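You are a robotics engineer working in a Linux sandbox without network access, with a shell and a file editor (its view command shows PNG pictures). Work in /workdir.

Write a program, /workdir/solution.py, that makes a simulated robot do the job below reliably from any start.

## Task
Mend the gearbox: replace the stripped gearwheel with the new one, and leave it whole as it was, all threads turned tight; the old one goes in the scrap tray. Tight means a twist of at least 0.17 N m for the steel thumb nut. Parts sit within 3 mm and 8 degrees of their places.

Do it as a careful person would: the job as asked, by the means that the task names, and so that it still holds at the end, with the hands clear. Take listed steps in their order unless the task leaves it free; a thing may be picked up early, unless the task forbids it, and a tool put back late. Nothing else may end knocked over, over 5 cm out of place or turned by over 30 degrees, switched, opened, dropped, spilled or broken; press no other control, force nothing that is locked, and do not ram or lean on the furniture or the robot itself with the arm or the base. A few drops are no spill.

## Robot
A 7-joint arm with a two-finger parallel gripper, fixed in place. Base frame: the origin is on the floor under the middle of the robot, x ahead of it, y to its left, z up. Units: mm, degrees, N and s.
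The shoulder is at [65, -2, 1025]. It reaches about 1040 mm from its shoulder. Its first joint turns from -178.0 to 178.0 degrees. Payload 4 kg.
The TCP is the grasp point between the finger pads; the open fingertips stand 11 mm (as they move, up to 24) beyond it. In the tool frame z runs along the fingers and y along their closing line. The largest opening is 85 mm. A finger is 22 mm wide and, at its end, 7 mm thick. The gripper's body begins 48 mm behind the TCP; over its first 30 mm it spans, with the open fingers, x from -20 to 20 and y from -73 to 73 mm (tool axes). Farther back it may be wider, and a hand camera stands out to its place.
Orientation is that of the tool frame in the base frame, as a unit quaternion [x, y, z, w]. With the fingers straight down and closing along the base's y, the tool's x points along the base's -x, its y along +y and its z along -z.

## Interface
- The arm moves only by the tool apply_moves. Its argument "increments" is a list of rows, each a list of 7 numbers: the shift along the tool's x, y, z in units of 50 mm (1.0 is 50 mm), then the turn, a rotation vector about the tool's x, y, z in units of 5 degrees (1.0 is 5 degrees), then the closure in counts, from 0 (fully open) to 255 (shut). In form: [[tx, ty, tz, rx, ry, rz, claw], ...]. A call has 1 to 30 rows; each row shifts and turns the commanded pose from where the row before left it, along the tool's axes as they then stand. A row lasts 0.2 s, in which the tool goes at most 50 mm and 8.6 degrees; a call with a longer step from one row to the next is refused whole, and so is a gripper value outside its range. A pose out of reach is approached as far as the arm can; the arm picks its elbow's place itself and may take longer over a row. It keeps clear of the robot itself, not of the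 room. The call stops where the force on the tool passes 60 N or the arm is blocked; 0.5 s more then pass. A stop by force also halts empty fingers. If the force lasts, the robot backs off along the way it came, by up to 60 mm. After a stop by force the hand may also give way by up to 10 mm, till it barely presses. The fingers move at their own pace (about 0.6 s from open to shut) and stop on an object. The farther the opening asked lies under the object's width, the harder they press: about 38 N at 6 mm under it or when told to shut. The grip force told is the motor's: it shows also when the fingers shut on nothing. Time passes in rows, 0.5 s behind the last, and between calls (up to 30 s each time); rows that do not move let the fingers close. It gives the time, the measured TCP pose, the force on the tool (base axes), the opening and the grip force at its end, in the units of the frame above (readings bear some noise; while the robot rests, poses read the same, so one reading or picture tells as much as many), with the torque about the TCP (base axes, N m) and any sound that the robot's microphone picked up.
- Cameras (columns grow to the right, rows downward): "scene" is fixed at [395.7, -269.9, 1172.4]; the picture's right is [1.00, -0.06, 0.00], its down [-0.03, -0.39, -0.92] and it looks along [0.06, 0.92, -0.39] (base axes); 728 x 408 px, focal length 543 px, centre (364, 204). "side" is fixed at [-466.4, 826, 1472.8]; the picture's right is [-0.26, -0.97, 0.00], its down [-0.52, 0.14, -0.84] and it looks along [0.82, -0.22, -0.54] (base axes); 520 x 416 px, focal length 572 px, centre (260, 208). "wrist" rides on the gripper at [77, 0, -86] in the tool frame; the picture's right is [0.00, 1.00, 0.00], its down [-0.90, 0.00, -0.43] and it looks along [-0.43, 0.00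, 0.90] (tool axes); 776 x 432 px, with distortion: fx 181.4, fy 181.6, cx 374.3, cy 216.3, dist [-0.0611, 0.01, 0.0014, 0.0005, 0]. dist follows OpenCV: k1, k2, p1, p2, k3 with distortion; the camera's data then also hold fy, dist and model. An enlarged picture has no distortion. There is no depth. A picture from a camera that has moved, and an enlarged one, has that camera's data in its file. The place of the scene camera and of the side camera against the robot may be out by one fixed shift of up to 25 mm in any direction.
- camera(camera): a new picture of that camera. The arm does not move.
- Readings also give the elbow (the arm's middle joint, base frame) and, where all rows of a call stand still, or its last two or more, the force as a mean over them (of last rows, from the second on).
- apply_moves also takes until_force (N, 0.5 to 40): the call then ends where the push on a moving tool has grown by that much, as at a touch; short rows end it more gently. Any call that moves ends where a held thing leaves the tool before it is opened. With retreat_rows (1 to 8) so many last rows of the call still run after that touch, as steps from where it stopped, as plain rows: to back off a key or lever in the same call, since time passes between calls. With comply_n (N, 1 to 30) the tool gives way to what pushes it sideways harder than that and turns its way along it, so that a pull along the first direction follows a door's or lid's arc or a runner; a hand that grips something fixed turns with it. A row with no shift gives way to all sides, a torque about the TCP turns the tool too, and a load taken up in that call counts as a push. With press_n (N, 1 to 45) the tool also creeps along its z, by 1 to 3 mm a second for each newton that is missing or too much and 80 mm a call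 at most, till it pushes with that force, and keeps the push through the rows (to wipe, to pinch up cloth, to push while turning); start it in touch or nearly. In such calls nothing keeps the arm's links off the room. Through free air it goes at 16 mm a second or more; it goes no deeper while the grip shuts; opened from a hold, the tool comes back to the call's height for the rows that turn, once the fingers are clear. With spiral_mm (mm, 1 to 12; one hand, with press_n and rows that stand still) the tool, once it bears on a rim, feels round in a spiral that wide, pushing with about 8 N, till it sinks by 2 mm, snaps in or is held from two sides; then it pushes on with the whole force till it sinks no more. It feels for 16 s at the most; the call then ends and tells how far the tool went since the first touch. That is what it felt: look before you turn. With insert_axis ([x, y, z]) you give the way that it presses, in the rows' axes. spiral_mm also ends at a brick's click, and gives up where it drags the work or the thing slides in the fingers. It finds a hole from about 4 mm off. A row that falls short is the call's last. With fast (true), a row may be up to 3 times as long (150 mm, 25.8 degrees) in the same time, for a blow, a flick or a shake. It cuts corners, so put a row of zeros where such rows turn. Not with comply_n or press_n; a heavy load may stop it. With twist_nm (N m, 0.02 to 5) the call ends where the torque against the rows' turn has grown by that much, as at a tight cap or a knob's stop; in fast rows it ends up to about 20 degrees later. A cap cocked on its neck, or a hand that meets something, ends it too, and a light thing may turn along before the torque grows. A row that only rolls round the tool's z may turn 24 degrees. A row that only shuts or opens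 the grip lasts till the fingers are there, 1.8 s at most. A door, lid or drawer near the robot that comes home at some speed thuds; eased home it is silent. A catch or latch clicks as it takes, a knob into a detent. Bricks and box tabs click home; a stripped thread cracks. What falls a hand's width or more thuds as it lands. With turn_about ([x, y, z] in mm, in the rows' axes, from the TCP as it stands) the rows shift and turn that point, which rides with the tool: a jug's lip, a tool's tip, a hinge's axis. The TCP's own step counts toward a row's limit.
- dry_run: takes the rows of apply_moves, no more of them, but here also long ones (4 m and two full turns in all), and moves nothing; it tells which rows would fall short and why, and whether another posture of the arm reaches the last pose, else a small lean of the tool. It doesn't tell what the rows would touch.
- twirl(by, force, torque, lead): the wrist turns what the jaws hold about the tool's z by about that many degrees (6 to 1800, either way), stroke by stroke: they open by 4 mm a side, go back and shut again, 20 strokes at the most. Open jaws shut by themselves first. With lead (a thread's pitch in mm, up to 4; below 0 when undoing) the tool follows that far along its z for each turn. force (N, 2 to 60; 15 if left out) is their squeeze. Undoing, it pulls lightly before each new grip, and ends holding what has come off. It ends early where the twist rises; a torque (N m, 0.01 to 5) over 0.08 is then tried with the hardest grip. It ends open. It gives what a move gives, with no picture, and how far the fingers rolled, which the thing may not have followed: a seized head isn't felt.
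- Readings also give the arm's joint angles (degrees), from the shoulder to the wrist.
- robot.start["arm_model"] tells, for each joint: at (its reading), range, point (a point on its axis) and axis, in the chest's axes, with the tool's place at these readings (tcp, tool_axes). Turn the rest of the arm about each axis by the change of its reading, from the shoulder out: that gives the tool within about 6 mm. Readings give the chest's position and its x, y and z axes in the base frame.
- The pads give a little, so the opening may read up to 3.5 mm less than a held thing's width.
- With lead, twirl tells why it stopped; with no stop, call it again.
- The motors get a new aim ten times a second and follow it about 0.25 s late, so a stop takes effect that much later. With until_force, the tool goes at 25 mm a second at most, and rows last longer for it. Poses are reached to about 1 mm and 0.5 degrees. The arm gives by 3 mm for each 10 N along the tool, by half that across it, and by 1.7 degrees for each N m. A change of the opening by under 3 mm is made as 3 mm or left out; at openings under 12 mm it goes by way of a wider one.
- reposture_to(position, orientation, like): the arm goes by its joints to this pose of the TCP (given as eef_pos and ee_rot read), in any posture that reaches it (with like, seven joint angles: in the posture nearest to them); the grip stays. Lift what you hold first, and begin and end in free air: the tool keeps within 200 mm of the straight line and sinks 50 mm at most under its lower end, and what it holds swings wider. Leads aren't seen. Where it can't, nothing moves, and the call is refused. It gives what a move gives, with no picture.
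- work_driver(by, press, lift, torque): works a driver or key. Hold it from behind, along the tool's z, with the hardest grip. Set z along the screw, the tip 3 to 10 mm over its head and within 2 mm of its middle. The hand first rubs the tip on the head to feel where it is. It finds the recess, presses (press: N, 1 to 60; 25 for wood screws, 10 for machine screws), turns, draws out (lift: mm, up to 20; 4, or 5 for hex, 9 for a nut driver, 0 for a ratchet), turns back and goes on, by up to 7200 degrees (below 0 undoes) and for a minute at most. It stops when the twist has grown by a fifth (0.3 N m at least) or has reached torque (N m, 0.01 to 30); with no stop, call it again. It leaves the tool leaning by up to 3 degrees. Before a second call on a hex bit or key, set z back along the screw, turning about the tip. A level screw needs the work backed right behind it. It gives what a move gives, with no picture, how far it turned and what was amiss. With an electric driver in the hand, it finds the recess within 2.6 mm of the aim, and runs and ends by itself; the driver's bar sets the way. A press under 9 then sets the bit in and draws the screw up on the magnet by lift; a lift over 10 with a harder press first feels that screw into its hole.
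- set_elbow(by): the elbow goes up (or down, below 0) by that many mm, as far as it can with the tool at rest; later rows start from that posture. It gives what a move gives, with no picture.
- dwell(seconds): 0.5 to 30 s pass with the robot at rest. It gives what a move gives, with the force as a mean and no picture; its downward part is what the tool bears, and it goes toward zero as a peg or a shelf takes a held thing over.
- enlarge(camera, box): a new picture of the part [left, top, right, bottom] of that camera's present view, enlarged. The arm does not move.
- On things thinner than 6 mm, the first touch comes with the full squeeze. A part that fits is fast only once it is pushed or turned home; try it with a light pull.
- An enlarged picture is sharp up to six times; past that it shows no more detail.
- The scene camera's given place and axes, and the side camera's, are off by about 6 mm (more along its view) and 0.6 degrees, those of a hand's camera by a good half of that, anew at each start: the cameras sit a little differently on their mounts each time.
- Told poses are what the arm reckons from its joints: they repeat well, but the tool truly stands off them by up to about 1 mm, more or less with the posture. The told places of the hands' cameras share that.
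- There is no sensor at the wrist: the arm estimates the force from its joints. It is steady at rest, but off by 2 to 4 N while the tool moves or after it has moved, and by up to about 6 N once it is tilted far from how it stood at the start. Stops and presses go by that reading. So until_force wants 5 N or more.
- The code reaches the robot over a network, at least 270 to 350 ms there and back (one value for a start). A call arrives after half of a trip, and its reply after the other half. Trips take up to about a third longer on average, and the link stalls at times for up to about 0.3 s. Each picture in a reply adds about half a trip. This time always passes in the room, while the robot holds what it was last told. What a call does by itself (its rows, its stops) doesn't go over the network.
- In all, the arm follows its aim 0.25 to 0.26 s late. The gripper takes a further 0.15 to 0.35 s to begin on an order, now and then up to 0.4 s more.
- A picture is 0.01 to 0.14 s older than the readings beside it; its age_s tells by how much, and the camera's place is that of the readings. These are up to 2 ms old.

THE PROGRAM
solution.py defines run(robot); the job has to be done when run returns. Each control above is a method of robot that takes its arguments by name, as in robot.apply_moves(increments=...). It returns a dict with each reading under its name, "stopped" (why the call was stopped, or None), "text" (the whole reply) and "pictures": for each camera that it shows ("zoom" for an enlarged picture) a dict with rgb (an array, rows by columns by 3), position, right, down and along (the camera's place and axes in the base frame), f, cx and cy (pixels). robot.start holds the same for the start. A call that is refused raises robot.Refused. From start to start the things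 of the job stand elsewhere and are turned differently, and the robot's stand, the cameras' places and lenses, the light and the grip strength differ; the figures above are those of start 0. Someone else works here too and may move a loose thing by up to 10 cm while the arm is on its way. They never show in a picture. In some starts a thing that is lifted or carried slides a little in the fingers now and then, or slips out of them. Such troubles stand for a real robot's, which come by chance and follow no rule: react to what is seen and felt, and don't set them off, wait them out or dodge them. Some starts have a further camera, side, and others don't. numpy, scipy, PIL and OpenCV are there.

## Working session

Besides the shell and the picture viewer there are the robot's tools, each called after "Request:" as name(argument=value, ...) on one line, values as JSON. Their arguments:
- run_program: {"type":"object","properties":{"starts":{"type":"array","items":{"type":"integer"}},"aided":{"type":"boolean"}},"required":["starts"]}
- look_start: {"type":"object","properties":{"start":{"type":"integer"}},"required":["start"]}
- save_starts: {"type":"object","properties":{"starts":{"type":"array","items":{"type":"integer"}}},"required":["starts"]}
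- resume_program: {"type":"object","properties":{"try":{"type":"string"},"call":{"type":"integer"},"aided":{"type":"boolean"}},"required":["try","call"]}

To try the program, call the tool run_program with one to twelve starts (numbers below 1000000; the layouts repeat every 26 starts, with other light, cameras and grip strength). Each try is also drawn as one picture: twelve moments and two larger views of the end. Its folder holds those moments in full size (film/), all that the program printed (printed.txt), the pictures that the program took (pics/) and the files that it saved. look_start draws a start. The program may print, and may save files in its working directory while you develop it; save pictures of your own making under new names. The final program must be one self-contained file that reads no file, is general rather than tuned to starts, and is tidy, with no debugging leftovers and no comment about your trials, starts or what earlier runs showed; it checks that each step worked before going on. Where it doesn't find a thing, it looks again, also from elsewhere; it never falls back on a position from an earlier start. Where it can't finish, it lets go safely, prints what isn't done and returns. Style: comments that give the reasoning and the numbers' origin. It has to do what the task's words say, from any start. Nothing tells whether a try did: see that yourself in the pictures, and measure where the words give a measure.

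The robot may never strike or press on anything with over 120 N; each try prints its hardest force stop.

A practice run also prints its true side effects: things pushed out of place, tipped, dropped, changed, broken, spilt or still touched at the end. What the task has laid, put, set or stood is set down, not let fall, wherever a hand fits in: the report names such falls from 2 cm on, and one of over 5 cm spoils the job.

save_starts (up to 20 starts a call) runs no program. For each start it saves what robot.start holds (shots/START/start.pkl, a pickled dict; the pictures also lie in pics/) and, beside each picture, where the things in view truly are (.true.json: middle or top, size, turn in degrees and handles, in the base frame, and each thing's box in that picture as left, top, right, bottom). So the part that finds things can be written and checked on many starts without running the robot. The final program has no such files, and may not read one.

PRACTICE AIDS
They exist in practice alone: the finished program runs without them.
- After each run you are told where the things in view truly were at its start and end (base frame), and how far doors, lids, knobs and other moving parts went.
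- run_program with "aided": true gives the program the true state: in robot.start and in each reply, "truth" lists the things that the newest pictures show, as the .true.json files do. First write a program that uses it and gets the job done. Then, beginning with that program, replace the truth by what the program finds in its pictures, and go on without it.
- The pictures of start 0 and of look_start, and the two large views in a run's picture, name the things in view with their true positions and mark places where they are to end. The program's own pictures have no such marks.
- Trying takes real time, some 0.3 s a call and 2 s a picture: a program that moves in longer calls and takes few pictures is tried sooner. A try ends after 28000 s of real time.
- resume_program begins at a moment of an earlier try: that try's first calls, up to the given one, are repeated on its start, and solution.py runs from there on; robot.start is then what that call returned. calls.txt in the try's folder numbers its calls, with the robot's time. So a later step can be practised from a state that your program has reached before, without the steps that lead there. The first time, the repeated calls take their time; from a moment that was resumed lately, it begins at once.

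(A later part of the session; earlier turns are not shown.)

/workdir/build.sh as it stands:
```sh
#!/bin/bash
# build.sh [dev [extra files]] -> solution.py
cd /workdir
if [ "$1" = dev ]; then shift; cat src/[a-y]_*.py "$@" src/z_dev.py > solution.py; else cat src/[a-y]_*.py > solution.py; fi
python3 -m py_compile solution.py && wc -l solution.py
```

```bash
cd /workdir && cat src/d_arm.py
```

```text
# ----------------------------------------------------------------------------- arm

class Mishap(Exception):
    """A step went wrong in a way that looking again and repeating it may mend."""


class Unfinished(Exception):
    """The job cannot go on."""


def hand_pose(at, side):
    """Fingers straight down, with the camera towards the heading `side`."""
    return pose(at, side) @ pose(turn=(180, 0, 0))


CAMERA_MOUNT = pose((76.8, 0, -86.1), turn=(0, -25.5, 0)) @ pose(yaw=90)    # as told, in the tool's frame


class Arm:
    """Moves in the base frame and pictures of the hand camera.

    The tool's readings scatter by a third of a millimetre and stand about 1 mm off the camera's
    told places, which are steadier. So all poses here are reckoned from the camera's."""

    def __init__(self, robot):
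        self.robot, self.reading = robot, robot.start
        self.wide = robot.start["pictures"]["wrist"]
        self.correction = np.eye(4)           # the hand camera's true pose in its told one
        self.offsets = []
        self.reckon_from(View(self.wide))
        self.aim = self.tool                  # the commanded pose, from which the rows count
        self.opening = min(self.width, 85.0)
        self.least_width = 0.0                # fingers that close farther have lost what they held
        chest = pose(robot.start["chest position"])
        chest[:3, :3] = np.transpose(robot.start["chest axes"])
        model = robot.start["arm_model"]
        joints = apply(chest, model["point"])
        self.shoulder = np.r_[joints[0, :2], joints[1, 2]]
        self.span = norm(joints[3] - joints[1]) + norm(joints[5] - joints[3]) - 10    # just short of stretched
        self.hand_length = norm(apply(chest, model["tcp"]) - joints[5])

    def reckon_from(self, view):
        self.tool = view.told @ inv(CAMERA_MOUNT)
        self.offsets.append(self.tool[:3, 3] - self.reading["eef_pos"])

    @property
    def width(self):
        return float(self.reading["gripper_width"])

    def azimuth(self, point):
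        return float(np.degrees(np.arctan2(*(point - self.shoulder)[1::-1])))

    def wind(self, T):
        """About what the last joint reads at this pose: 0 with the camera away from the shoulder."""
        return wrap(yaw_of(T) - self.azimuth(T[:3, 3]))

    def reaches(self, T):
        return norm(apply(T, [0, 0, -self.hand_length]) - self.shoulder) < self.span

    def within_reach(self, T):
        """T, drawn in towards the shoulder as far as it has to be."""
        while not self.reaches(T):
            T = shifted(T, -5 * heading(self.azimuth(T[:3, 3])))
        return T

    def follow(self, path, count, **stops):
        """Goes along path(0 to 1) in `count` rows. Tells whether one of the stops asked for ended it."""
        poses = [path(k / count) for k in range(count + 1)]
        steps = [inv(a) @ b for a, b in zip(poses, poses[1:])]
        rows = [np.r_[step[:3, 3] / 50, turn_of(step) / 5, 255 * (1 - self.opening / 85)].tolist() for step in steps]
        for first in range(0, count, 30):
            self.reading = self.robot.apply_moves(increments=rows[first:first + 30], **stops)
            self.tool = pose(self.reading["eef_pos"] + np.mean(self.offsets, 0),
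                             turn=Rotation.from_quat(self.reading["ee_rot"]).as_rotvec(degrees=True))
            stopped, aim = self.reading["stopped"], poses[min(first + 30, count)]
            if stopped:                       # the aim stays on the path, as far as the tool got
                aim = min(map(path, np.linspace(0, 1, 100 * count + 1)), key=lambda T: gap(T, self.tool))
            # The commanded pose is not told. Leaning it towards each reading keeps errors from adding up.
            astray, error = gap(aim, self.tool) > 5, inv(aim) @ self.tool
            self.aim = self.tool if astray else aim @ pose(0.3 * error[:3, 3], turn=0.3 * turn_of(error))
            if self.width < self.least_width:
                self.least_width = 0.0
                raise Mishap("it slipped out of the fingers")
            if astray or (stopped and not stops):
                raise Mishap(f"the arm did not get there ({stopped or 'out of reach'})")
            if stopped:
                return True
        return False

    def move(self, target, step=40.0, **stops):
        """Goes straight to a pose, `step` mm a row, rolling the way that the last joint allows."""
        start = self.aim
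        way = target[:3, 3] - start[:3, 3]
        roll = self.wind(target) - self.wind(start) + wrap(self.azimuth(target[:3, 3]) - self.azimuth(start[:3, 3]))
        lean, end_lean = (turn_of(T @ inv(hand_pose(T[:3, 3], yaw_of(T)))) for T in (start, target))

        def path(s):
            return (pose(start[:3, 3] + s * way, turn=lean + s * (end_lean - lean))
                    @ hand_pose((0, 0, 0), yaw_of(start) + s * roll))

        return self.follow(path, 1 + int(max(norm(way) / step, (abs(roll) + norm(end_lean - lean)) / 8.4)), **stops)

    def rise(self, by, step=40.0, **stops):
        start = self.aim
        return self.follow(lambda s: shifted(start, s * by * UP), 1 + int(abs(by) / step), **stops)

    def roll(self, angle, step=23.9, **stops):
        """Turns about the fingers' axis, anticlockwise as seen from above."""
        start = self.aim
        return self.follow(lambda s: start @ pose(yaw=-s * angle), 1 + int(abs(angle) / step), **stops)

    def jaws(self, opening):
        self.opening, self.least_width = float(np.clip(opening, 0, 85)), 0.0
        self.rise(0)

    def grasp(self, width):
        """Shuts on a thing of this width with the full squeeze, which comes 6 mm under it."""
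        self.jaws(width - 7)
        if abs(self.width - width) > 3.5:
            raise Mishap(f"the fingers stand {self.width:.0f} mm apart, not {width:.0f}")
        self.least_width = width - 5

    def lower(self, target):
        """Goes to a pose where there should be nothing to meet, and stops if there is. The force
        reading wanders by up to 4 N on the way."""
        if self.move(target, 5.0, until_force=10):
            raise Mishap("something is in the way")

    def feel_down(self, to):
        """Sinks at 7 mm a second till it touches, or to the height `to`. Tells whether it touched."""
        return self.rise(to - self.aim[2, 3], 1.5, until_force=6)

    def rub(self, radius, turn):
        """From a touch, pushes with about 4 N while it circles and rocks about the upright, and ends
        where it began. The radius stays small, because the loose gearbox is dragged along once the
        part has dropped in."""
        start = shifted(self.aim, -1.2 * UP)
        self.move(start)

        def path(s):
            swell = np.sin(np.pi * s)
            return shifted(turned(start, turn * np.sin(2 * np.pi * s) * UP, start[:3, 3]),
                           radius * swell * heading(1080 * s))

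        self.follow(path, 24)

    def look(self, points):
        """An enlarged picture of the part of the hand camera's view that holds these points."""
        local = apply(inv(self.tool @ CAMERA_MOUNT @ self.correction), points)
        flat = np.clip(local / np.maximum(local[:, 2:], 1.0), [-3, -3, 1], [3, 3, 1])
        pixels = cv2.projectPoints(flat, np.zeros(3), np.zeros(3), *lens_of(self.wide))[0][:, 0]
        size = np.array(self.wide["rgb"].shape[1::-1])
        low = np.clip(pixels.min(0), 0, size - 40)
        high = np.clip(pixels.max(0), low + 40, size)
        reply = self.robot.enlarge(camera="wrist", box=[int(x) for x in (*low, *high)])
        view = View(reply["pictures"]["zoom"], self.correction)
        self.reckon_from(view)
        view.blockers = [(hand_shape(self.width), self.tool)]
        return view
```

```bash
cd /workdir && cat src/c_vision.py
```

```text
# ----------------------------------------------------------------------------- vision

Fit = namedtuple("Fit", "pose score count")   # score: the share of the visible edges that are there


class View:
    """A picture without distortion and the pose of its camera (x right, y down, z ahead)."""

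    def __init__(self, picture, correction=np.eye(4)):
        self.told = np.eye(4)
        axes = np.array([picture["right"], picture["down"], picture["along"]], float).T
        self.told[:3, :3] = Rotation.from_matrix(axes).as_matrix()
        self.told[:3, 3] = picture["position"]
        self.camera = self.told @ correction
        self.f = float(picture["f"])
        self.centre = np.array([picture["cx"], picture["cy"]]) - 0.5   # pixels count from their middles
        self.rgb = np.ascontiguousarray(picture["rgb"], np.uint8)
        self.size = np.array(self.rgb.shape[1::-1])
        self.lab = cv2.GaussianBlur(cv2.cvtColor(self.rgb.astype(np.float32) / 255, cv2.COLOR_RGB2Lab), (0, 0), 0.8)
        self.blockers = []     # (shape, pose) of what is known to stand in this picture's way

    @property
    def eye(self):
        return self.camera[:3, 3]

    def project(self, points):
        local = (points - self.eye) @ self.camera[:3, :3]
        return self.centre + self.f * local[..., :2] / np.maximum(local[..., 2:], 1.0)

    def rays(self, pixels):
        flat = (np.asarray(pixels, float) - self.centre) / self.f
        return np.concatenate([flat, np.ones_like(flat[..., :1])], -1) @ self.camera[:3, :3].T

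    def on_level(self, pixels, z):
        rays = self.rays(pixels)
        return self.eye + rays * (z - self.eye[2]) / np.minimum(rays[..., 2:], -1e-3)

    def inside(self, pixels, margin=3):
        return ((pixels >= margin) & (pixels < self.size - 1 - margin)).all(-1)

    def sample(self, image, pixels):
        return cv2.remap(image, pixels.astype(np.float32), None, cv2.INTER_LINEAR, borderMode=cv2.BORDER_REPLICATE)

    def pixel_size(self, point):
        return max(float((point - self.eye) @ self.camera[:3, 2]), 30.0) / self.f

    def open_to(self, points, things=()):
        """Which points lie in the picture and behind nothing that is known."""
        seen = self.inside(self.project(points))
        for shape, T in [*things, *self.blockers]:
            back = inv(T)
            seen[seen] = ~shape.hides(apply(back, points[seen]), apply(back, self.eye))
        return seen


def visible_edges(view, body, T, others=()):
    """Edge points and tangents, in the body's frame, of a body (shapes with their poses in it) at T."""
    points, tangents = [], []
    for shape, inner in body:
        p, t = shape.edges(apply(inv(T @ inner), view.eye))
        points.append(apply(inner, p))
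        tangents.append(t @ inner[:3, :3].T)
    points, tangents = np.vstack(points), np.vstack(tangents)
    world = apply(T, points)
    seen = view.open_to(world, [(shape, T @ inner) for shape, inner in body] + list(others))
    seen &= norm(np.cross(unit(world - view.eye), tangents @ T[:3, :3].T)) > 0.25   # not seen end on
    return points[seen], tangents[seen]


def match_edges(view, points, tangents, reach):
    """Looks across each edge, `reach` pixels either way, for a step of colour.

    Returns the normals of the planes through the eye and the steps, how many pixels off they
    lie, and where one was found."""
    pixels = view.project(points)
    along = unit(view.project(points + 0.1 * tangents) - pixels)
    across = np.c_[-along[:, 1], along[:, 0]]
    steps = np.arange(-int(reach) - 3, int(reach) + 4)
    line = pixels[:, None] + steps[None, :, None] * across[:, None]
    colour = sum(view.sample(view.lab, line + k * along[:, None]) for k in (-1.5, 0, 1.5)) / 3
    slope = norm(colour[:, 2:] - colour[:, :-2]) / 2
    left, middle, right = slope[:, :-2], slope[:, 1:-1], slope[:, 2:]
    steps = steps[2:-2]
    peak = (middle >= left) & (middle > right) & (middle > 0.9)       # grain stays under this
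    merit = peak * np.sqrt(middle) * np.exp(-0.5 * (steps / (0.6 * reach + 0.3)) ** 2)
    rows, best = np.arange(len(points)), merit.argmax(1)
    a, b, c = left[rows, best], middle[rows, best], right[rows, best]
    off = steps[best] + np.clip(0.5 * (a - c) / np.minimum(a - 2 * b + c, -1e-6), -0.5, 0.5)
    hit = pixels + off[:, None] * across
    return unit(np.cross(view.rays(hit), view.rays(hit + along))), off, merit[rows, best] > 0


def refine(view, body, T, slack, others=(), reach=2.0, axes=np.eye(3)):
    """Moves a body from T till its edges lie on the picture's.

    slack: how far T may be out along and about the three `axes` (mm and degrees; 0 holds it).
    reach: how far from its edge a step of colour is looked for at first (mm)."""
    points, tangents = visible_edges(view, body, T, others)
    if len(points) < 20:
        return Fit(T, 0.0, len(points))
    pivot = apply(T, [0, 0, points[:, 2].mean()])
    size = view.pixel_size(apply(T, points.mean(0)))
    fine = max(0.3 / size, 1.2)
    basis = np.kron(np.eye(2), axes) * slack
    moved, now = np.zeros(6), T
    for pixels in np.r_[np.geomspace(max(reach / size, fine), fine, 6), fine, fine]:
        world = apply(now, points)
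        planes, off, found = match_edges(view, world, tangents @ now[:3, :3].T, pixels)
        error = ((world - view.eye) * planes).sum(1)
        slopes = np.c_[planes, np.radians(np.cross(world - pivot, planes))] @ basis
        step = np.zeros(6)
        for _ in range(4):   # least squares, reweighted against stray matches; 0.5 mm noise a point
            weight = found / (1 + ((error + slopes @ step) / (0.4 * pixels * size)) ** 2) ** 2 / 0.5 ** 2
            step = -np.linalg.solve(slopes.T @ (slopes * weight[:, None]) + np.eye(6),
                                    slopes.T @ (weight * error) + moved)
        moved += step
        twist = basis @ moved
        now = shifted(turned(T, twist[3:], pivot), twist[:3])
    return Fit(now, float(np.mean(found & (np.abs(off) < fine))), len(points))


def edge_maps(view, blur):
    """For eight directions, how surely an edge runs that way near each pixel of a picture shrunk
    to about `blur` of its pixels a pixel. Returns the maps and the shrink factor."""
    shrink = min(1.0, 1.5 / blur)
    lab = cv2.resize(view.lab, None, fx=shrink, fy=shrink, interpolation=cv2.INTER_AREA)
    gx, gy = cv2.Sobel(lab, -1, 1, 0) / 8, cv2.Sobel(lab, -1, 0, 1) / 8
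    xx, yy, xy = (gx * gx).sum(2), (gy * gy).sum(2), (gx * gy).sum(2)
    strength = (xx + yy) / (xx + yy + 2.0 ** 2)
    normal = 0.5 * np.arctan2(2 * xy, xx - yy)
    maps = [cv2.GaussianBlur(strength * (np.sin(normal - k * np.pi / 8) ** 6 - 0.2), (0, 0), 0.8) for k in range(8)]
    return np.pad(np.array(maps), ((0, 0), (1, 1), (1, 1))), shrink


def search(view, body, guesses, span, slack, others=(), keep=4, axes=np.eye(3)):
    """Slides each guessed pose over the level, `span` mm either way, and refines the best few."""
    size = view.pixel_size(guesses[0][:3, 3])
    stride = max(span / 20, 0.7, 1.2 * size)
    maps, shrink = edge_maps(view, stride / size)
    line = np.arange(-int(span / stride), int(span / stride) + 1) * stride
    grid = np.array([[x, y, 0] for x in line for y in line])
    ranked = []
    for T in guesses:
        points, tangents = visible_edges(view, body, T, others)
        if len(points) < 20:
            continue
        pick = np.random.default_rng(0).permutation(len(points))[:300]
        world = apply(T, points[pick])
        way = view.project(world + 0.1 * tangents[pick] @ T[:3, :3].T) - view.project(world)
        which = np.round(np.arctan2(way[:, 1], way[:, 0]) * 8 / np.pi).astype(int) % 8
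        cells = np.floor((view.project(world + grid[:, None]) + 0.5) * shrink).astype(int) + 1
        cells = np.clip(cells, 0, np.array(maps.shape[:0:-1]) - 1)
        merit = maps[which, cells[..., 1], cells[..., 0]].mean(1)
        ranked.append((merit.max(), shifted(T, grid[merit.argmax()])))
    ranked.sort(key=lambda entry: -entry[0])
    fits = [refine(view, body, T, slack, others, 1.5 * stride, axes) for _, T in ranked[:keep]]
    return max(fits, key=lambda fit: fit.score, default=Fit(guesses[0], 0.0, 0))


def solve_mount(views, body, fits, table):
    """The hand camera's true pose in its told one, from views of a body that stands on the table.

    Only the right correction lets the views from all sides agree on where the body is."""
    matches = []
    for view, fit in zip(views, fits):
        points, tangents = visible_edges(view, body, fit.pose)
        planes, _, found = match_edges(view, apply(fit.pose, points), tangents @ fit.pose[:3, :3].T, 1.5)
        matches.append((view.told, points[found], planes[found] @ view.camera[:3, :3]))

    def errors(x):
        correction, T = pose(x[:3], turn=x[3:6]), pose((x[6], x[7], table), x[8])
        return np.concatenate([(apply(inv(told @ correction) @ T, points) * planes).sum(1)
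                               for told, points, planes in matches])

    x = least_squares(errors, np.r_[np.zeros(6), fits[0].pose[:2, 3], yaw_of(fits[0].pose)], loss="soft_l1").x
    return pose(x[:3], turn=x[3:6]), pose((x[6], x[7], table), x[8]), float(np.median(np.abs(errors(x))))


# Hue range (OpenCV's 0 to 180, may wrap) and least saturation. Colour only says where to look;
# the edges decide.
BLUE, GREEN = (102, 122, 95), (45, 90, 70)


def colour_mask(rgb, colour):
    hsv = cv2.cvtColor(cv2.GaussianBlur(rgb, (0, 0), 0.7), cv2.COLOR_RGB2HSV).astype(int)
    low, high, saturation = colour
    return ((hsv[..., 0] - low) % 180 <= high - low) & (hsv[..., 1] >= saturation) & (hsv[..., 2] >= 25)


def patches(mask, join):
    """The pixels (column, row) of each patch of a mask, the largest first; gaps of `join` are bridged."""
    count, labels = cv2.connectedComponents(cv2.dilate(mask.astype(np.uint8), np.ones((join, join), np.uint8)))
    labels = labels * mask
    sizes = np.bincount(labels.ravel(), minlength=count)
    return [np.argwhere(labels == k)[:, ::-1].astype(float) for k in np.argsort(-sizes)[:30] if k and sizes[k] >= 12]


def lens_of(picture):
    """A picture's camera matrix and distortion, as OpenCV takes them."""
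    matrix = [[picture["f"], 0, picture["cx"]], [0, picture.get("fy", picture["f"]), picture["cy"]], [0, 0, 1]]
    return np.array(matrix, float), np.array(picture.get("dist", np.zeros(5)), float)


def bridge_sightings(picture):
    """Rays to blue patches with green beside them, as (eye, direction, area at unit distance)."""
    view, (lens, bend) = View(picture), lens_of(picture)
    near_green = cv2.dilate(colour_mask(view.rgb, GREEN).astype(np.uint8), np.ones((9, 9), np.uint8))
    sightings = []
    for pixels in patches(colour_mask(view.rgb, BLUE), 7)[:8]:
        if near_green[pixels[:, 1].astype(int), pixels[:, 0].astype(int)].any():
            ray = view.rays(cv2.undistortPoints(pixels.mean(0)[None, None], lens, bend, P=lens).ravel())
            sightings.append((view.eye, unit(ray), len(pixels) / view.f ** 2 / norm(ray) ** 3))
    return sightings


def crossings(sightings):
    """Places where two rays meet on something of about the bridge's size, the likeliest first."""
    found = []
    for i, (eye, ray, area) in enumerate(sightings):
        for eye2, ray2, area2 in sightings[:i]:
            if norm(eye - eye2) > 100 and abs(ray @ ray2) < 0.98:
                far, far2 = np.linalg.lstsq(np.c_[ray, -ray2], eye2 - eye, rcond=None)[0]
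                a, b = eye + far * ray, eye2 + far2 * ray2
                shown = sorted([area * far ** 2, area2 * far2 ** 2])     # its top has 8200 mm2
                if min(far, far2) > 150 and norm(a - b) < 60 and shown[0] > 300 and shown[1] < 10000:
                    found.append((shown[0], (a + b) / 2))
    places = []
    for _, place in sorted(found, key=lambda entry: -entry[0]):
        if all(norm(place - other) > 80 for other in places):
            places.append(place)
    return places


def clutter(view, table):
    """Which pixels do not show bare bench: the largest field without sharp edges or strong
    departures from the picture's usual colour. Marks under 15 mm are stains in the wood."""
    logs = np.log(cv2.GaussianBlur(view.rgb.astype(np.float32), (0, 0), 1.0) + 8)
    tone = np.dstack([logs[..., 0] - logs[..., 1], logs[..., 2] - logs[..., 1], logs[..., 1]])
    usual = (np.abs(tone - np.median(tone, (0, 1))) < [0.25, 0.25, 0.9]).all(2)      # shadows stay within this
    slope = np.hypot(norm(cv2.Sobel(view.lab, -1, 1, 0)), norm(cv2.Sobel(view.lab, -1, 0, 1))) / 8
    _, labels = cv2.connectedComponents((usual & (slope < 2.2)).astype(np.uint8), connectivity=4)
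    covered = labels != 1 + np.bincount(labels.ravel(), minlength=2)[1:].argmax()
    stain = int(15 / view.pixel_size(view.on_level(view.size / 2, table))) | 1
    disc = cv2.getStructuringElement(cv2.MORPH_ELLIPSE, (stain, stain))
    return cv2.morphologyEx(covered.astype(np.uint8), cv2.MORPH_OPEN, disc).astype(bool)
```

```bash
cd /workdir && sed -n 1,300p src/e_job.py
```

```text
# ----------------------------------------------------------------------------- the job

SEEN = 0.6            # a thing that is there shows 0.7 to 0.95 of its edges
CLEARANCE = 12.0      # over the tallest thing, when going sideways
PITCH = 1.0           # of the M6 studs
THREAD = 6.5          # how far a nut rises before it is surely off its thread
STROKE = 300.0        # a whole number of the nut's flats, and within the last joint's range


class Part:
    """A loose thing. seat: its place in the gearbox's frame; entry: the height there of the top of
    what it slides onto; width: between the fingers; tips: how far the fingertips stay over its
    foot; sides: the camera's headings in its frame at which the fingers meet it squarely."""

    def __init__(self, name, shape, seat=(0, 0, 0), entry=0.0, width=0.0, tips=0.0, sides=range(0, 360, 15)):
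        self.name, self.shape, self.seat, self.entry = name, shape, pose(seat), entry
        self.width, self.tips, self.sides = width, tips, sides
        self.body = [(shape, np.eye(4))]
        self.hull = shape.hull()
        self.pose = None
        self.mounted = False
        self.driver, self.ratio = None, 0.0       # the part that turns it, and by how much

    def outline(self, T, margin):
        """The corners of a box around it at pose T."""
        low, high = self.hull.min(0) - [margin, margin, 0], self.hull.max(0) + [margin, margin, 0]
        return apply(T, [[x, y, z] for x in (low[0], high[0]) for y in (low[1], high[1]) for z in (low[2], high[2])])


class Repair:
    def __init__(self, robot):
        self.robot, self.arm = robot, Arm(robot)
        self.base = Part("gearbox", base_shape())
        self.pinion = Part("drive pinion", pinion_shape(), (-SHAFTS, 0, 12))
        self.old, self.new = (Part(name, gearwheel_shape(missing), (0, 0, 12), 51, 28.5, 11, range(0, 360, 36))
                              for name, missing in (("stripped gearwheel", range(16, 20)), ("new gearwheel", ())))
        self.output = Part("output gear", output_shape(), (SHAFTS, 0, 22), 47, 16, 13)
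        self.spacer = Part("spacer", spacer_shape(), (0, 0, 33), 51, 16, 2)
        self.bridge = Part("bridge", bridge_shape(), (0, 0, 44), 58, 38, 1.5, (0, 180))
        self.nuts = [Part(f"thumb nut at the {end} end", nut_shape(), (x, 0, 49), 58, 23.2, 3, range(15, 360, 30))
                     for end, x in (("crank", -STUDS), ("output", STUDS))]
        self.crank = Part("crank wheel", crank_shape(), (-SHAFTS, 0, 52), 64, 46, 13)
        self.tray = Part("scrap tray", tray_shape())
        for part, driver, ratio in ((self.new, self.pinion, -10 / 24), (self.output, self.new, -10 / 24),
                                    (self.crank, self.pinion, 1.0)):
            part.driver, part.ratio = driver, ratio
        self.covers = [self.crank, *self.nuts, self.bridge, self.spacer, self.output]   # as they come off
        self.parts = [self.base, self.pinion, self.old, *self.covers, self.new, self.tray]
        for part in self.parts[:-2]:
            part.mounted = True
        self.table = None                         # the height of the bench
        self.bench = None                         # the last overview and its clutter
        self.held, self.grip = None, None         # the part in the fingers, and its pose in the tool's frame

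    # ------------------------------------------------------------------------- what is where

    def known(self, but=()):
        return [part for part in self.parts if part.pose is not None and part is not self.held and part not in but]

    def things(self, but=()):
        """Shapes and poses of all that is known, the held part included."""
        held = [(self.held.shape, self.arm.tool @ self.grip)] if self.held and self.held not in but else []
        return [(part.shape, part.pose) for part in self.known(but)] + held

    def assembly(self):
        return [part for part in self.parts if part.mounted]

    def gearbox(self):
        """The base and all that is on it, as one body."""
        return [(part.shape, part.seat if part.pose is None else inv(self.base.pose) @ part.pose)
                for part in self.assembly()]

    def move_gearbox(self, T):
        for part, (_, inner) in zip(self.assembly(), self.gearbox()):
            part.pose = T @ inner

    def seat_of(self, part):
        """Where the part goes, turned to suit the one that drives it."""
        turn = part.ratio * wrap(yaw_of(inv(self.base.pose) @ part.driver.pose), 180) if part.driver else 0.0
        return self.base.pose @ part.seat @ pose(yaw=turn)

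    def side_for(self, part):
        """The fingers have room across the gearbox, and the camera sees most when over its middle."""
        return yaw_of(self.base.pose) + (0 if part.seat[0, 3] < 0 else 180)

    def hand_for(self, part, place, grip):
        """The tool's pose that puts a part at a place, as near to side_for as its symmetry allows."""
        off, period = wrap(self.side_for(part) - yaw_of(place @ inv(grip))), part.shape.period
        return place @ pose(yaw=round(off / period) * period if period else off) @ inv(grip)

    # ------------------------------------------------------------------------- getting about

    def safe_height(self, T):
        """The TCP's height at which the hand, turned like T, and its load pass over everything."""
        lowest = np.array([[0, 0, fingertip(0)]])
        if self.held:
            lowest = np.vstack([lowest, apply(self.grip, self.held.hull)])
        tallest = max(apply(part.pose, part.hull)[:, 2].max() for part in self.known())
        return tallest + CLEARANCE + T[2, 3] - apply(T, lowest)[:, 2].min()

    def climb(self):
        short = self.safe_height(self.arm.aim) - self.arm.aim[2, 3]
        if short > 2:
            self.arm.rise(short, 15.0)

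    def travel(self, target):
        """Goes to the safe height over a pose, or to the pose if that is higher."""
        self.climb()
        self.arm.move(self.arm.within_reach(at_height(target, max(target[2, 3], self.safe_height(target)))), 30.0)

    def lookout(self, point):
        """A pose from which the hand camera sees 650 by 400 mm of bench around a point on it."""
        side = self.arm.azimuth(point)
        if self.base.pose is not None:
            side -= wrap(side - yaw_of(self.base.pose) - 90, 180)
        return self.arm.within_reach(hand_pose(point - 90 * heading(side) + 260 * UP, side))

    def look_around(self, point, radius):
        return self.arm.look(point + np.c_[ring(radius, 12), np.zeros(12)])

    # ------------------------------------------------------------------------- finding things

    def find_gearbox(self):
        """Rays of two cameras say roughly where the blue bridge is; a look from above settles it."""
        arm = self.arm
        sightings = [s for picture in self.robot.start["pictures"].values() for s in bridge_sightings(picture)]
        first, tried = arm.aim, []
        for swing in (0, 25, -25, 50, -50):
            if swing:
                arm.move(turned(first, swing * UP, arm.shoulder))
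                for camera in ("wrist", "scene"):
                    sightings += bridge_sightings(self.robot.camera(camera=camera)["pictures"][camera])
            for place in [p for p in crossings(sightings) if all(norm(p - q) > 30 for q in tried)][:2]:
                tried.append(place)
                above = self.lookout(place - 30 * UP)
                arm.move(arm.within_reach(at_height(above, max(above[2, 3], first[2, 3] - 80))))
                fit = self.spot_gearbox(self.look_around(place, 170), place[2] - 49 + np.arange(-60, 61, 12))
                if fit.score > SEEN:
                    self.table = fit.pose[2, 3]
                    return self.move_gearbox(fit.pose)
        raise Unfinished("the gearbox was not found")

    def spot_gearbox(self, view, levels):
        """The gearbox anywhere in a picture from above, standing at one of these heights."""
        body, best = self.gearbox(), Fit(None, 0.0, 0)
        for pixels in patches(colour_mask(view.rgb, BLUE), 61)[:2]:
            guesses = []
            for level in levels:
                flat = view.on_level(pixels, level + 49)[:, :2].astype(np.float32)
                middle, (a, b), angle = cv2.minAreaRect(flat)
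                guesses += [pose((*middle, level), angle + 90 * (a < b) + turn) for turn in (-3, 0, 3, 177, 180, 183)]
            fit = search(view, body, guesses, 50, [8, 8, 12, 0, 0, 3], keep=6)
            fit = refine(view, body, fit.pose, [3, 3, 5, 0, 0, 1])
            best = max(best, fit, key=lambda f: f.score)
        return best

    def calibrate(self):
        """Feels the bench's height, then finds how the hand camera sits on its mount."""
        arm = self.arm
        self.survey()
        arm.jaws(25)
        probe = self.free_spot(self.spacer, inv(hand_pose(fingertip(25) * UP, 0)))
        self.travel(probe)
        arm.lower(shifted(probe, 22 * UP))
        if not arm.feel_down(probe[2, 3] - 20):
            raise Unfinished("the bench is not where the gearbox seems to stand")
        arm.rise(2.5)
        arm.rise(-5, 0.5, until_force=5)
        self.look_around(probe[:3, 3], 20)        # a picture tells the tool's height best
        self.table = arm.tool[2, 3] - fingertip(25)
        self.move_gearbox(at_height(self.base.pose, self.table))
        self.climb()
        arm.opening = 85
        for _ in range(3):
            middle, body = self.base.pose[:3, 3], self.gearbox()
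            out = arm.azimuth(middle)
            stands = [(-10, 0, roll) for roll in (-150, -75, 0, 75, 150)] + [(-77, 70, 30), (-77, -70, -30)]
            views, fits = [], []
            for ahead, left, roll in stands:
                self.travel(hand_pose(apply(pose(middle, out), [ahead, left, 0]), out + roll))
                view = arm.look(self.base.outline(self.base.pose, 15))
                guesses = [shifted(self.base.pose, z * UP) for z in (-8, -4, 0, 4, 8)]
                fit = search(view, body, guesses, 16, [5, 5, 5, 1, 1, 3], keep=2)
                fit = refine(view, body, fit.pose, [5, 5, 5, 1, 1, 3], reach=1.0)
                if fit.score > SEEN:
                    views.append(view)
                    fits.append(fit)
            if len(views) >= 6:
                correction, T, error = solve_mount(views, body, fits, self.table)
                if error < 0.35:
                    arm.correction = correction
                    return self.move_gearbox(T)
            self.sight_gearbox()
        raise Unfinished("the pictures of the gearbox do not agree")

    def survey(self, point=None):
        """An overview of the bench, by default of the gearbox and the room in front of it."""
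        if point is None:
            point = self.base.pose[:3, 3] - 40 * heading(yaw_of(self.lookout(self.base.pose[:3, 3])))
        self.travel(self.lookout(point))
        view = self.look_around(point, 230)
        self.bench = view, clutter(view, self.table)

    def sight_gearbox(self):
        """Finds the gearbox anew from where the hand is, as every touch may have nudged it. Tells
        how far it has moved."""
        body, others = self.gearbox(), self.things(but=self.assembly())
        last = at_height(self.base.pose, self.table)
        for span, turns in ((4, (-1.5, 0, 1.5)), (30, range(-16, 17, 2)), (110, range(-45, 46, 3))):
            view = self.arm.look(self.base.outline(last, span + 4))
            fit = search(view, body, [last @ pose(yaw=t) for t in turns], span, [3, 3, 0.5, 0, 0, 2], others, keep=3)
            fit = refine(view, body, fit.pose, [1, 1, 0.3, 0, 0, 1], others, 0.8)
            if fit.score > SEEN and fit.count > 200:
                self.move_gearbox(fit.pose)
                return gap(last, fit.pose)
        raise Mishap("the gearbox is not where it was")

    def sight_on_shaft(self, part):
        """Looks for a part anywhere along its shaft, and measures its height and turn."""
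        seat = self.base.pose @ part.seat
        near = wrap(yaw_of(inv(seat) @ part.pose), part.shape.period or 360)
        reach = 0 if part is self.bridge else min(part.shape.period / 2, 18)
        guesses = [seat @ pose(z * UP, near + turn) for z in np.arange(0, max(part.entry - part.seat[2, 3], 1), 2)
                   for turn in np.arange(-reach, reach + 1, 3)]
        view = self.arm.look(np.vstack([part.outline(T, 4) for T in (guesses[0], guesses[-1])]))
        fit = search(view, part.body, guesses, 1, [0.3, 0.3, 1.5, 0, 0, 3], self.things(but=[part]), keep=6)
        if fit.score > SEEN and norm(fit.pose[:2, 3] - seat[:2, 3]) < 2:
            part.pose = fit.pose
            return True
        return False

    def sight_loose(self, part, near, span):
        """Looks for a part that stands on its foot within `span` of a pose, turned any way."""
        view = self.arm.look(part.outline(near, span + 4))
        step = min(np.degrees(2.0 / norm(part.hull[:, :2]).max()), 6)
        others, slack = self.things(but=[part]), [3, 3, 0, 0, 0, 4]
        guesses = [near @ pose(yaw=turn) for turn in np.arange(0, part.shape.period or 1, step)]
        fit = search(view, part.body, guesses, span, slack, others, keep=8)
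        if part in (self.new, self.old):          # one tooth on, only the small wheel tells the difference
            fit = max((refine(view, part.body, fit.pose @ pose(yaw=turn), slack, others, 0.6)
                       for turn in range(0, int(part.shape.period), 15)), key=lambda f: f.score)
        if fit.score > SEEN:
            part.pose = fit.pose
        return fit.score > SEEN

    def hover(self, part, T):
        self.travel(hand_pose(T[:3, 3], self.side_for(part)))

    def candidates(self, part):
        """Poses in the last overview at which something like the part stands, the likeliest first."""
        view, covered = self.bench
        covered = covered.astype(np.uint8)
        for other in self.known(but=[part]):
            hull = view.project(apply(other.pose, np.vstack([other.hull, other.hull * [1, 1, 0]])))
            cv2.fillConvexPoly(covered, cv2.convexHull(hull.astype(np.int32)), 0)
        covered = cv2.morphologyEx(covered, cv2.MORPH_OPEN, np.ones((9, 9), np.uint8)).astype(bool)
        length, fits = np.ptp(part.hull[:, 0]), []
        for pixels in patches(covered, 1):
            flat = view.on_level(pixels, self.table + part.hull[:, 2].mean())[:, :2].astype(np.float32)
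            middle, sides, _ = cv2.minAreaRect(flat)
            if 0.6 * length < max(sides) < 1.5 * length + 30:
                guesses = [pose((*middle, self.table), turn) for turn in np.arange(0, part.shape.period or 1, 4)]
                fits.append(search(view, part.body, guesses, 25, [3, 3, 0, 0, 0, 4], self.things(but=[part])))
        return [fit.pose for fit in sorted(fits, key=lambda f: -f.score)[:3] if fit.score > 0.4]

    def find_nearby(self, part):
        """Looks for a part from right above its last known place."""
        self.hover(part, part.pose)
        if norm((self.base.pose @ part.seat - part.pose)[:2, 3]) > 6:
            return self.sight_loose(part, part.pose, 12)
        part.mounted = False
        inner = inv(self.base.pose) @ part.pose
        moved = self.sight_gearbox()
        part.pose = self.base.pose @ inner
        if moved > 8:
            return self.find_nearby(part)
        part.mounted = self.sight_on_shaft(part)
        return part.mounted

    def find(self, part):
        """Finds a part where it was last, or else anywhere on the bench, and ends above it."""
        if part.pose is not None and self.find_nearby(part):
            return
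        middle = self.base.pose[:3, 3] - 40 * heading(yaw_of(self.lookout(self.base.pose[:3, 3])))
        for along in (0, 220, -220):
            self.survey(middle + along * self.base.pose[:3, 0])
            for guess in self.candidates(part):
                self.hover(part, guess)
                if self.sight_loose(part, guess, 12):
                    return
        raise Unfinished(f"the {part.name} was not found")

    def free_spot(self, part, grip):
        """The tool's pose that sets the part on bare bench on the near side of the gearbox, as
        close to its seat as there is room for it and for the opened fingers."""
        view, covered = self.bench
        box = at_height(self.base.pose, self.table)
        line = np.arange(-320, 321, 2.0)
        cells = np.dstack([*np.meshgrid(line, line), np.zeros((len(line),) * 2)])
        pixels = view.project(apply(box, cells))
```

```bash
cd /workdir && sed -n 300,560p src/e_job.py; cat src/z_dev.py x_probe.py lg.sh off.py
```

```text
        pixels = view.project(apply(box, cells))
        bare = (view.inside(pixels) & (view.sample(covered.astype(np.uint8), pixels) == 0)).astype(np.uint8)
        for other in self.known():
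            flat = apply(inv(box) @ other.pose, other.hull)[:, :2]
            cv2.fillConvexPoly(bare, cv2.convexHull(((flat - line[0]) / 2).astype(np.int32)), 0)
        hand = self.hand_for(part, box, grip)
        fingers = np.c_[oblong(-12, 12, -part.width / 2 - 26, part.width / 2 + 26), np.full(4, 12)]
        footprint = np.zeros((131, 131), np.uint8)
        for points in (fingers, apply(grip, part.hull)):
            flat = apply(inv(box) @ hand, points)[:, :2]
            cv2.fillConvexPoly(footprint, cv2.convexHull((flat / 2 + 65).astype(np.int32)), 1)
        footprint = cv2.dilate(footprint, np.ones((9, 9), np.uint8))               # 8 mm to spare
        spots = cells[cv2.erode(bare, footprint, borderValue=0) > 0]
        spots = spots[spots[:, 1] * apply(inv(box), self.arm.shoulder)[1] >= 0]
        for spot in spots[np.argsort(norm(spots - part.seat[:3, 3]))]:
            T = shifted(hand, box[:3, :3] @ spot)
            if self.serves(T):
                return T
        raise Unfinished(f"there is no room on the bench for the {part.name}")

    # ------------------------------------------------------------------------- taking and setting down

    def in_the_way(self, part, T):
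        """How many points of other things the opened hand would meet on its way down to a pose."""
        around = np.vstack([apply(inv(T) @ other.pose, other.hull) for other in self.known(but=[part])])
        return hand_shape(part.width + 12).hides(around, apply(inv(T), T[:3, 3] - 1e5 * UP)).sum()

    def serves(self, T):
        """Whether the arm reaches a pose and can lift a part clear from there."""
        return self.arm.reaches(at_height(T, self.safe_height(T) + 15))

    def grasp_pose(self, part):
        """Of the ways to take a part, one with room for the fingers that suits its seat."""
        arm, seat, options = self.arm, self.base.pose @ part.seat, []
        tips = apply(part.pose, part.tips * UP)
        for side in part.sides:
            upright = hand_pose(tips + fingertip(part.width) * UP, yaw_of(part.pose) + side)
            outward = upright[:3, 1] * np.sign(np.cos(np.radians(arm.wind(upright))))
            for lean in range(0, 31, 3):          # leaning about the closing line keeps the pads upright
                T = shifted(turned(upright, lean * outward, tips), 11 * np.sin(np.radians(lean)) * UP)
                if self.serves(T) and abs(arm.wind(T)) < 165:
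                    askew = wrap(yaw_of(self.hand_for(part, seat, inv(T) @ part.pose)) - self.side_for(part))
                    options.append((20 * self.in_the_way(part, T) + 10 * lean + abs(askew)
                                    + 0.05 * abs(arm.wind(T) - arm.wind(arm.aim)), T))
                    break
        if not options:
            raise Unfinished(f"the {part.name} is out of reach")
        return min(options, key=lambda option: option[0])[1]

    def reach_for(self, part, T):
        self.climb()
        self.arm.opening = part.width + 12
        self.travel(T)
        self.arm.lower(T)

    def pick(self, part):
        arm = self.arm
        if part in self.nuts and part.mounted:
            self.unscrew(part)
        else:
            self.reach_for(part, self.grasp_pose(part))
            arm.grasp(part.width)
        # Its height is known as long as it stands, so one picture fixes the rest.
        view = arm.look(part.outline(part.pose, 4))
        fit = search(view, part.body, [part.pose @ pose(yaw=t) for t in (-3, 0, 3)], 2.5, [2, 2, 0, 0, 0, 3],
                     self.things(but=[part]))
        if fit.score < SEEN:
            raise Mishap("it is not between the fingers as it should be")
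        self.held, self.grip, part.mounted = part, inv(arm.tool) @ fit.pose, False
        if arm.rise(self.safe_height(arm.aim) - arm.aim[2, 3], 5.0, until_force=12):
            raise Mishap("it sticks")

    def check_grip(self):
        """Measures the held part's pose anew, as it may have slid between the pads."""
        part, tool = self.held, self.arm.tool
        T, axes = tool @ self.grip, tool[:3, :3]
        view = self.arm.look(np.vstack([part.outline(T, 4), part.outline(shifted(T, -8 * UP), 4)]))
        still = refine(view, part.body, T, [0.3, 0.3, 0, 0, 0, 0.5], reach=0.6, axes=axes)
        pinch = apply(tool, [0, 0, fingertip(part.width) - 4])
        guesses = [turned(shifted(T, -sunk * UP), swing * axes[:, 1], pinch)
                   for sunk in (0, 2, 4, 6, 9) for swing in (-16, -10, -5, 0, 5, 10, 16)]
        slid = search(view, part.body, guesses, 6, [2, 0.5, 2, 0, 4, 2], keep=6, axes=axes)
        fit = slid if slid.score > still.score + 0.08 else still
        if fit.score < SEEN:
            raise Mishap("it hangs askew in the fingers")
        self.grip = inv(tool) @ fit.pose

    def release(self):
        part, self.held = self.held, None
        part.pose = self.arm.tool @ self.grip
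        self.arm.jaws(part.width + 12)

    def set_down(self, target):
        """Lowers the held part till it stands, with the tool near `target`, and lets go."""
        self.travel(target)
        self.arm.lower(shifted(target, 8 * UP))
        if not self.arm.feel_down(target[2, 3] - 6):
            raise Mishap("there is nothing under it")
        self.release()

    def park(self, part):
        self.set_down(self.free_spot(part, self.grip))
        part.pose = pose((*part.pose[:2, 3], self.table), yaw_of(part.pose))

    def scrap(self, part):
        """Sets the part into the tray, 10 mm short of its middle; to reach a far tray the hand leans."""
        self.find(self.tray)
        out = self.arm.azimuth(self.tray.pose[:3, 3])
        floor = apply(self.tray.pose, 4 * UP) - 10 * heading(out)
        level = shifted(self.arm.aim, floor - (self.arm.aim @ self.grip)[:3, 3])
        for lean in range(0, 31, 2):
            T = turned(level, lean * heading(out - 90), floor)
            T = shifted(T, (floor[2] - apply(T @ self.grip, part.hull)[:, 2].min()) * UP)
            if self.serves(T):
                self.set_down(T)
                part.pose = pose(floor, yaw_of(part.pose))
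                return
        raise Unfinished("the scrap tray is out of reach")

    def mount(self, part):
        """Slides the held part onto its shaft; the depth at which it stops tells how that went."""
        arm = self.arm
        enough = THREAD + 1.2 if part in self.nuts else 2.5      # whatever can catch a part stops it higher
        for _ in range(4):
            self.travel(self.hand_for(part, self.seat_of(part), self.grip))
            self.check_grip()
            if self.sight_gearbox() > 8:
                continue
            if part.driver:
                self.sight_on_shaft(part.driver)
            home = self.hand_for(part, self.seat_of(part), self.grip)
            if self.in_the_way(part, home) or tilt_of(home) < 165 or not self.serves(home):
                raise Mishap("this grip does not suit its seat")
            arm.lower(shifted(home, (part.entry - part.seat[2, 3] + 3) * UP))
            arm.feel_down(home[2, 3] - 4)
            for radius in (1.2, 1.6, 2.0):
                if arm.tool[2, 3] - home[2, 3] > enough:
                    arm.rub(radius, 3 * radius if part.driver else 0.2)
                    arm.feel_down(home[2, 3] - 4)
            if arm.tool[2, 3] - home[2, 3] < enough:
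                if part in self.nuts:
                    self.screw_down(part)
                return self.release()
        raise Mishap("it does not go onto its shaft")

    # ------------------------------------------------------------------------- threads

    def stroke_start(self, nut, way):
        """The grasp across two flats from which a stroke (way 1: anticlockwise) is centred in the wrist's range."""
        side = self.arm.azimuth(nut.pose[:3, 3]) - way * STROKE / 2
        side -= wrap(side - yaw_of(nut.pose) - 15, 30)
        return hand_pose(apply(nut.pose, (nut.tips + fingertip(nut.width)) * UP), side)

    def unscrew(self, nut):
        """Turns a nut off its thread and ends holding it."""
        arm, lead = self.arm, PITCH * STROKE / 360
        self.reach_for(nut, shifted(self.stroke_start(nut, 1), lead / 2 * UP))
        for _ in range(12):
            arm.grasp(nut.width)
            arm.roll(STROKE)
            nut.pose = shifted(nut.pose, lead * UP)
            if nut.pose[2, 3] - self.seat_of(nut)[2, 3] > THREAD:
                # The gearbox is too light for a pull to show as force. But the arm gives, so it only
                # follows a short lift if the nut is free.
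                before = arm.tool[2, 3]
                arm.rise(3.0)
                if arm.tool[2, 3] - before > 1.5:
                    nut.pose = shifted(nut.pose, (arm.tool[2, 3] - before) * UP)
                    return
                arm.rise(-3.0)
            arm.jaws(nut.width + 8)
            arm.rise(lead)
            arm.roll(-STROKE)
        raise Unfinished(f"the {nut.name} does not come off")

    def screw_down(self, nut):
        arm, lead = self.arm, PITCH * STROKE / 360
        left = 360 * (THREAD - 1.3) / PITCH
        arm.rise(-1.2)
        for stroke in range(12):
            if stroke:
                arm.jaws(nut.width + 8)
                arm.rise(-lead)
                arm.roll(STROKE)
                arm.grasp(nut.width)
            room = 30 * round((arm.wind(arm.aim) + STROKE / 2) / 30)
            quick = float(np.clip(left, 0, room))
            left -= room
            if quick and arm.roll(-quick, twist_nm=0.4):
                return
            if room > quick and arm.roll(quick - room, 4.0, twist_nm=0.3):
                return
        raise Mishap("it does not come tight")

    # ------------------------------------------------------------------------- the steps

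    def recover(self):
        """Leaves the hand empty and clear after a mishap. A part still held is set down first."""
        arm, part = self.arm, self.held
        if part and arm.least_width:
            try:
                return self.park(part)
            except Mishap:
                if arm.least_width:
                    arm.feel_down(self.table)
        if part:
            self.release()
            part.pose = pose((*part.pose[:2, 3], self.table), yaw_of(part.pose))
        else:
            arm.jaws(max(arm.opening, arm.width + 12))

    def shift(self, part, put, arrived):
        """Takes a part and puts it somewhere, till a look shows that it has arrived."""
        done = False
        for _ in range(8):
            try:
                self.find(part)
                if done and arrived(part):
                    return
                done = False
                self.pick(part)
                put(part)
                done = True
            except Mishap as mishap:
                print(f"{part.name}: {mishap}; trying again")
                self.recover()
        raise Unfinished(f"the {part.name} could not be put in its place")

    def on_bench(self, part):
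        return not part.mounted

    def in_tray(self, part):
        self.find(self.tray)
        return (np.abs(apply(inv(self.tray.pose) @ part.pose, part.hull)[:, :2]) < [63, 53]).all()

    def seated(self, part):
        return part.mounted and abs(part.pose[2, 3] - self.seat_of(part)[2, 3]) < 1.5

    def run(self):
        self.find_gearbox()
        self.calibrate()
        self.find(self.tray)
        self.find(self.new)
        for part in self.covers:
            self.survey()
            self.shift(part, self.park, self.on_bench)
        self.shift(self.old, self.scrap, self.in_tray)
        for part in [self.new, *self.covers[::-1]]:
            self.shift(part, self.mount, self.seated)
        self.survey()


def run(robot):
    Repair(robot).run()


# ============================================================ DEV TAIL (not in the final program)
import time, pickle, traceback, sys, functools
np.set_printoptions(precision=2, suppress=True, linewidth=200)
_LOG = open('log.txt', 'w'); _T0 = time.time(); _D = dict(n=0, calls=0, depth=0, job=None, meta=[], truth={}, t=0)
def log(*a): print('  ' * _D['depth'] + ' '.join(str(x) for x in a), file=_LOG, flush=True)
def _p(T):
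    j = _D['job']
    if T is None: return 'None'
    s = f'{T[:3,3]} y{yaw_of(T):.2f} t{tilt_of(T):.1f}'
    if j is not None and j.base.pose is not None:
        B = inv(j.base.pose) @ T; s += f' box{B[:3,3]} y{yaw_of(B):.1f}'
    return s
def _s(x):
    if isinstance(x, Part): return x.name
    if isinstance(x, np.ndarray) and x.shape == (4, 4): return _p(x)
    if isinstance(x, list): return f"{len(x)} items"
    if callable(x): return getattr(x, '__name__', '?')
    return str(x)[:60]
class _Robot:
    def __init__(s, r): s.r = r; s.start = r.start; s.Refused = r.Refused
    def __getattr__(s, name):
        def f(**kw):
            L = getattr(s.r, name)(**kw); _D['calls'] += 1
            if name == 'apply_moves':
                rows = np.array(kw['increments']); tot = rows.sum(0); _D['t'] = L['t']
                log(f"#{_D['calls']} t{L['t']} n{len(rows)} d{tot[:3]*50} r{tot[5]*5:.1f}", {k: v for k, v in kw.items() if k != 'increments'} or '', 'pos', L['eef_pos'], 'F', L['contact_force'], 'Tz', L['ft_torque'][2], 'w', L['gripper_width'], L['gripper_force'], 'j7', L['joint angles'][6], L['text'].split('1.0]]')[-1].strip().replace('\n', ' ')[:230])
            elif 'pictures' in L:
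                _D['n'] += 1; j = _D['job']
                for k, pic in L['pictures'].items():
                    cv2.imwrite(f"v{_D['calls']:04d}.jpg", pic['rgb'][:, :, ::-1], [1, 97, cv2.IMWRITE_JPEG_SAMPLING_FACTOR, cv2.IMWRITE_JPEG_SAMPLING_FACTOR_444])
                    _D['meta'].append(dict(call=_D['calls'], pic={a: b for a, b in pic.items() if a != 'rgb'}, tool=View(pic).told @ inv(CAMERA_MOUNT), w=j.arm.width, corr=j.arm.correction, truth=L.get('truth'), state=_state(j)))
                log(f"#{_D['calls']} picture")
                for i, t in enumerate(L.get('truth') or []):
                    if 'centre' in t and 'yaw' in t and 'tilt' in t:
                        key = (t['name'], tuple(t['centre']), t['yaw'], t['tilt'])
                        if key not in _D['truth']: log('      TRUE', *key, t.get('foot_top_z'))
                        _D['truth'][key] = 1
            return L
        return f
def _state(j):
    return dict(table=j.table, held=j.held and j.held.name, grip=j.grip, parts={p.name: (p.pose, p.mounted) for p in j.parts})
def _trace(cls, name):
    fn = getattr(cls, name)
    @functools.wraps(fn)
    def g(self, *a, **k):
        log(f'> {name}', *[_s(x) for x in a], f'[rt {time.time()-_T0:.0f}]'); _D['depth'] += 1
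        try: r = fn(self, *a, **k)
        except Exception as e:
            if not getattr(e, '_told', 0): log('!!', type(e).__name__, e); e._told = 1
            raise
        finally: _D['depth'] -= 1
        if name == 'ease_onto': log('< eased', self.tool[:3, 3] - a[0][:3, 3], turn_of(self.tool @ inv(a[0])))
        elif name in ('pick', 'check_grip') and self.grip is not None: log('< grip', self.grip[:3, 3], 'axis', self.grip[:3, 2] * 57.3, 'yaw', round(yaw_of(self.grip), 2))
        elif name == 'calibrate': log('< cal', self.arm.correction[:3, 3], turn_of(self.arm.correction), 'table', self.table, _p(self.base.pose))
        elif r is not None: log('<', name, _s(r))
        return r
    setattr(cls, name, g)
for _n in 'find_gearbox calibrate survey sight_gearbox sight_on_shaft sight_loose candidates find free_spot grasp_pose pick check_grip release set_down park scrap mount unscrew screw_down shift tighten recover inspect'.split():
    if hasattr(Repair, _n): _trace(Repair, _n)
_trace(Arm, 'rub')
def _fitlog(fn):
    def g(*a, **k):
        inner = _D.get('in'); _D['in'] = 1; t = time.process_time()
        try: f = fn(*a, **k)
        finally: _D['in'] = inner
        if not inner: log(f'= {fn.__name__} {f.score:.2f} n{f.count}', _p(f.pose), f'cpu{time.process_time()-t:.1f}')
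        return f
    return g
search = _fitlog(search); refine = _fitlog(refine)
_init = Repair.__init__
def _init2(self, robot): _init(self, robot); _D['job'] = self
Repair.__init__ = _init2
_run = run
def run(robot):
    try: _run(_Robot(robot))
    except Exception: log(traceback.format_exc()); print(traceback.format_exc()[-300:])
    finally: pickle.dump(_D['meta'], open('meta.pkl', 'wb'))

# experiment: torque against angle on a tightened nut
_job_run = Repair.run
def _probe(self):
    _job_run(self)
    arm, nut = self.arm, self.nuts[1]
    self.find(nut)
    side = arm.azimuth(nut.pose[:3, 3]) + 90; side -= wrap(side - yaw_of(nut.pose) - 15, 30)
    self.reach_for(nut, hand_pose(apply(nut.pose, 27 * UP), side)); arm.grasp(nut.width)
    y0 = yaw_of(arm.tool)
    for name, d, n in (('undo', 1.0, 16), ('undo', 4.0, 6), ('do', -4.0, 6), ('do', -1.0, 28)):
        o = []
        for _ in range(n):
            arm.roll(d); o.append(f"{wrap(yaw_of(arm.tool) - y0):.1f}:{arm.reading['ft_torque'][2]}")
        b = yaw_of(self.base.pose); self.sight_gearbox()
        log('PROBE', name, ' '.join(o), 'box turned', round(yaw_of(self.base.pose) - b, 1))
    arm.jaws(35); self.climb()
Repair.run = _probe
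#!/bin/bash
# lg.sh RUNDIR FROM TO : compact log between call numbers
awk -v a=$2 -v b=$3 '{ if (match($0,/^ *#[0-9]+/)) { n=$1; sub("#","",n); n+=0 } if (n>=a && n<=b) print }' runs/$1/log.txt | grep -v -E "^ *#[0-9]+ picture|^ *File|^ *~|^ *\^|Traceback" | sed -E 's/^ +//; s/ +/ /g; s/\[rt [0-9]+\]//; s/cpu[0-9.]+//; s/\[[-0-9. ]+\] y[-0-9.]+ (t[0-9.]+ box)/\1/; s/the force on the tool changed by as much as was asked.*/force/; s/\{.until_force.: ([0-9]+)\}/uf\1/' | cut -c1-${4:-260}
import glob,pickle,time,sys
for f in sorted(glob.glob('/workdir/src/[a-y]_*.py')): exec(compile(open(f).read(),f,'exec'))
np.set_printoptions(precision=2,suppress=True,linewidth=180)
class R: start=pickle.load(open('/workdir/shots/0/start.pkl','rb'))
def metas(run): return {m['call']:m for m in pickle.load(open(f'/workdir/runs/{run}/meta.pkl','rb'))}
def restore(run,call):
    m=metas(run)[call]; j=Repair(R); st=m['state']; j.table=st['table']; j.grip=st['grip']
    for p in j.parts:
        p.pose,p.mounted=st['parts'][p.name]
        if p.name==st['held']: j.held=p
    pic=dict(m['pic'],rgb=cv2.imread(f'/workdir/runs/{run}/v{call:04d}.jpg')[:,:,::-1])
    v=View(pic,m['corr']); v.blockers=[(hand_shape(m['w']),m['tool'])]
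    j.arm.correction=m['corr']; j.arm.aim=m['tool']
    j.arm.reading=dict(eef_pos=m['tool'][:3,3],ee_rot=Rotation.from_matrix(m['tool'][:3,:3]).as_quat(),gripper_width=m['w'])
    try: j.arm.tool=m['tool']
    except AttributeError: pass
    j.arm.look=lambda pts: v
    return j,v,m
def draw(v,b,T,others=(),k=1,im=None):
    if im is None: im=cv2.resize(v.rgb[:,:,::-1],None,fx=k,fy=k,interpolation=cv2.INTER_CUBIC)
    p,t=visible_edges(v,b,T,others); w=apply(T,p)
    if len(w)==0: return im
    fine=max(.3/v.pixel_size(w.mean(0)),1.2)
    _,off,found=match_edges(v,w,t@T[:3,:3].T,fine)
    for q,ok in zip(v.project(w),found&(abs(off)<fine)):
        cv2.circle(im,tuple(int(x) for x in np.round(((q+.5)*k-.5)*16)),16,(0,255,0) if ok else (255,0,255),-1,cv2.LINE_AA,4)
    return im
```

```bash
cd /workdir && ./build.sh dev x_probe.py && ls runs | tail -20
```

```text
1362 solution.py
009_start15
009_start19
009_start22
009_start5
009_start9
010_start0
010_start1
010_start15
010_start19
010_start2
010_start3
010_start4
010_start5
010_start6
010_start7
010_start8
010_start9
011_start0
011_start19
011_start5
```

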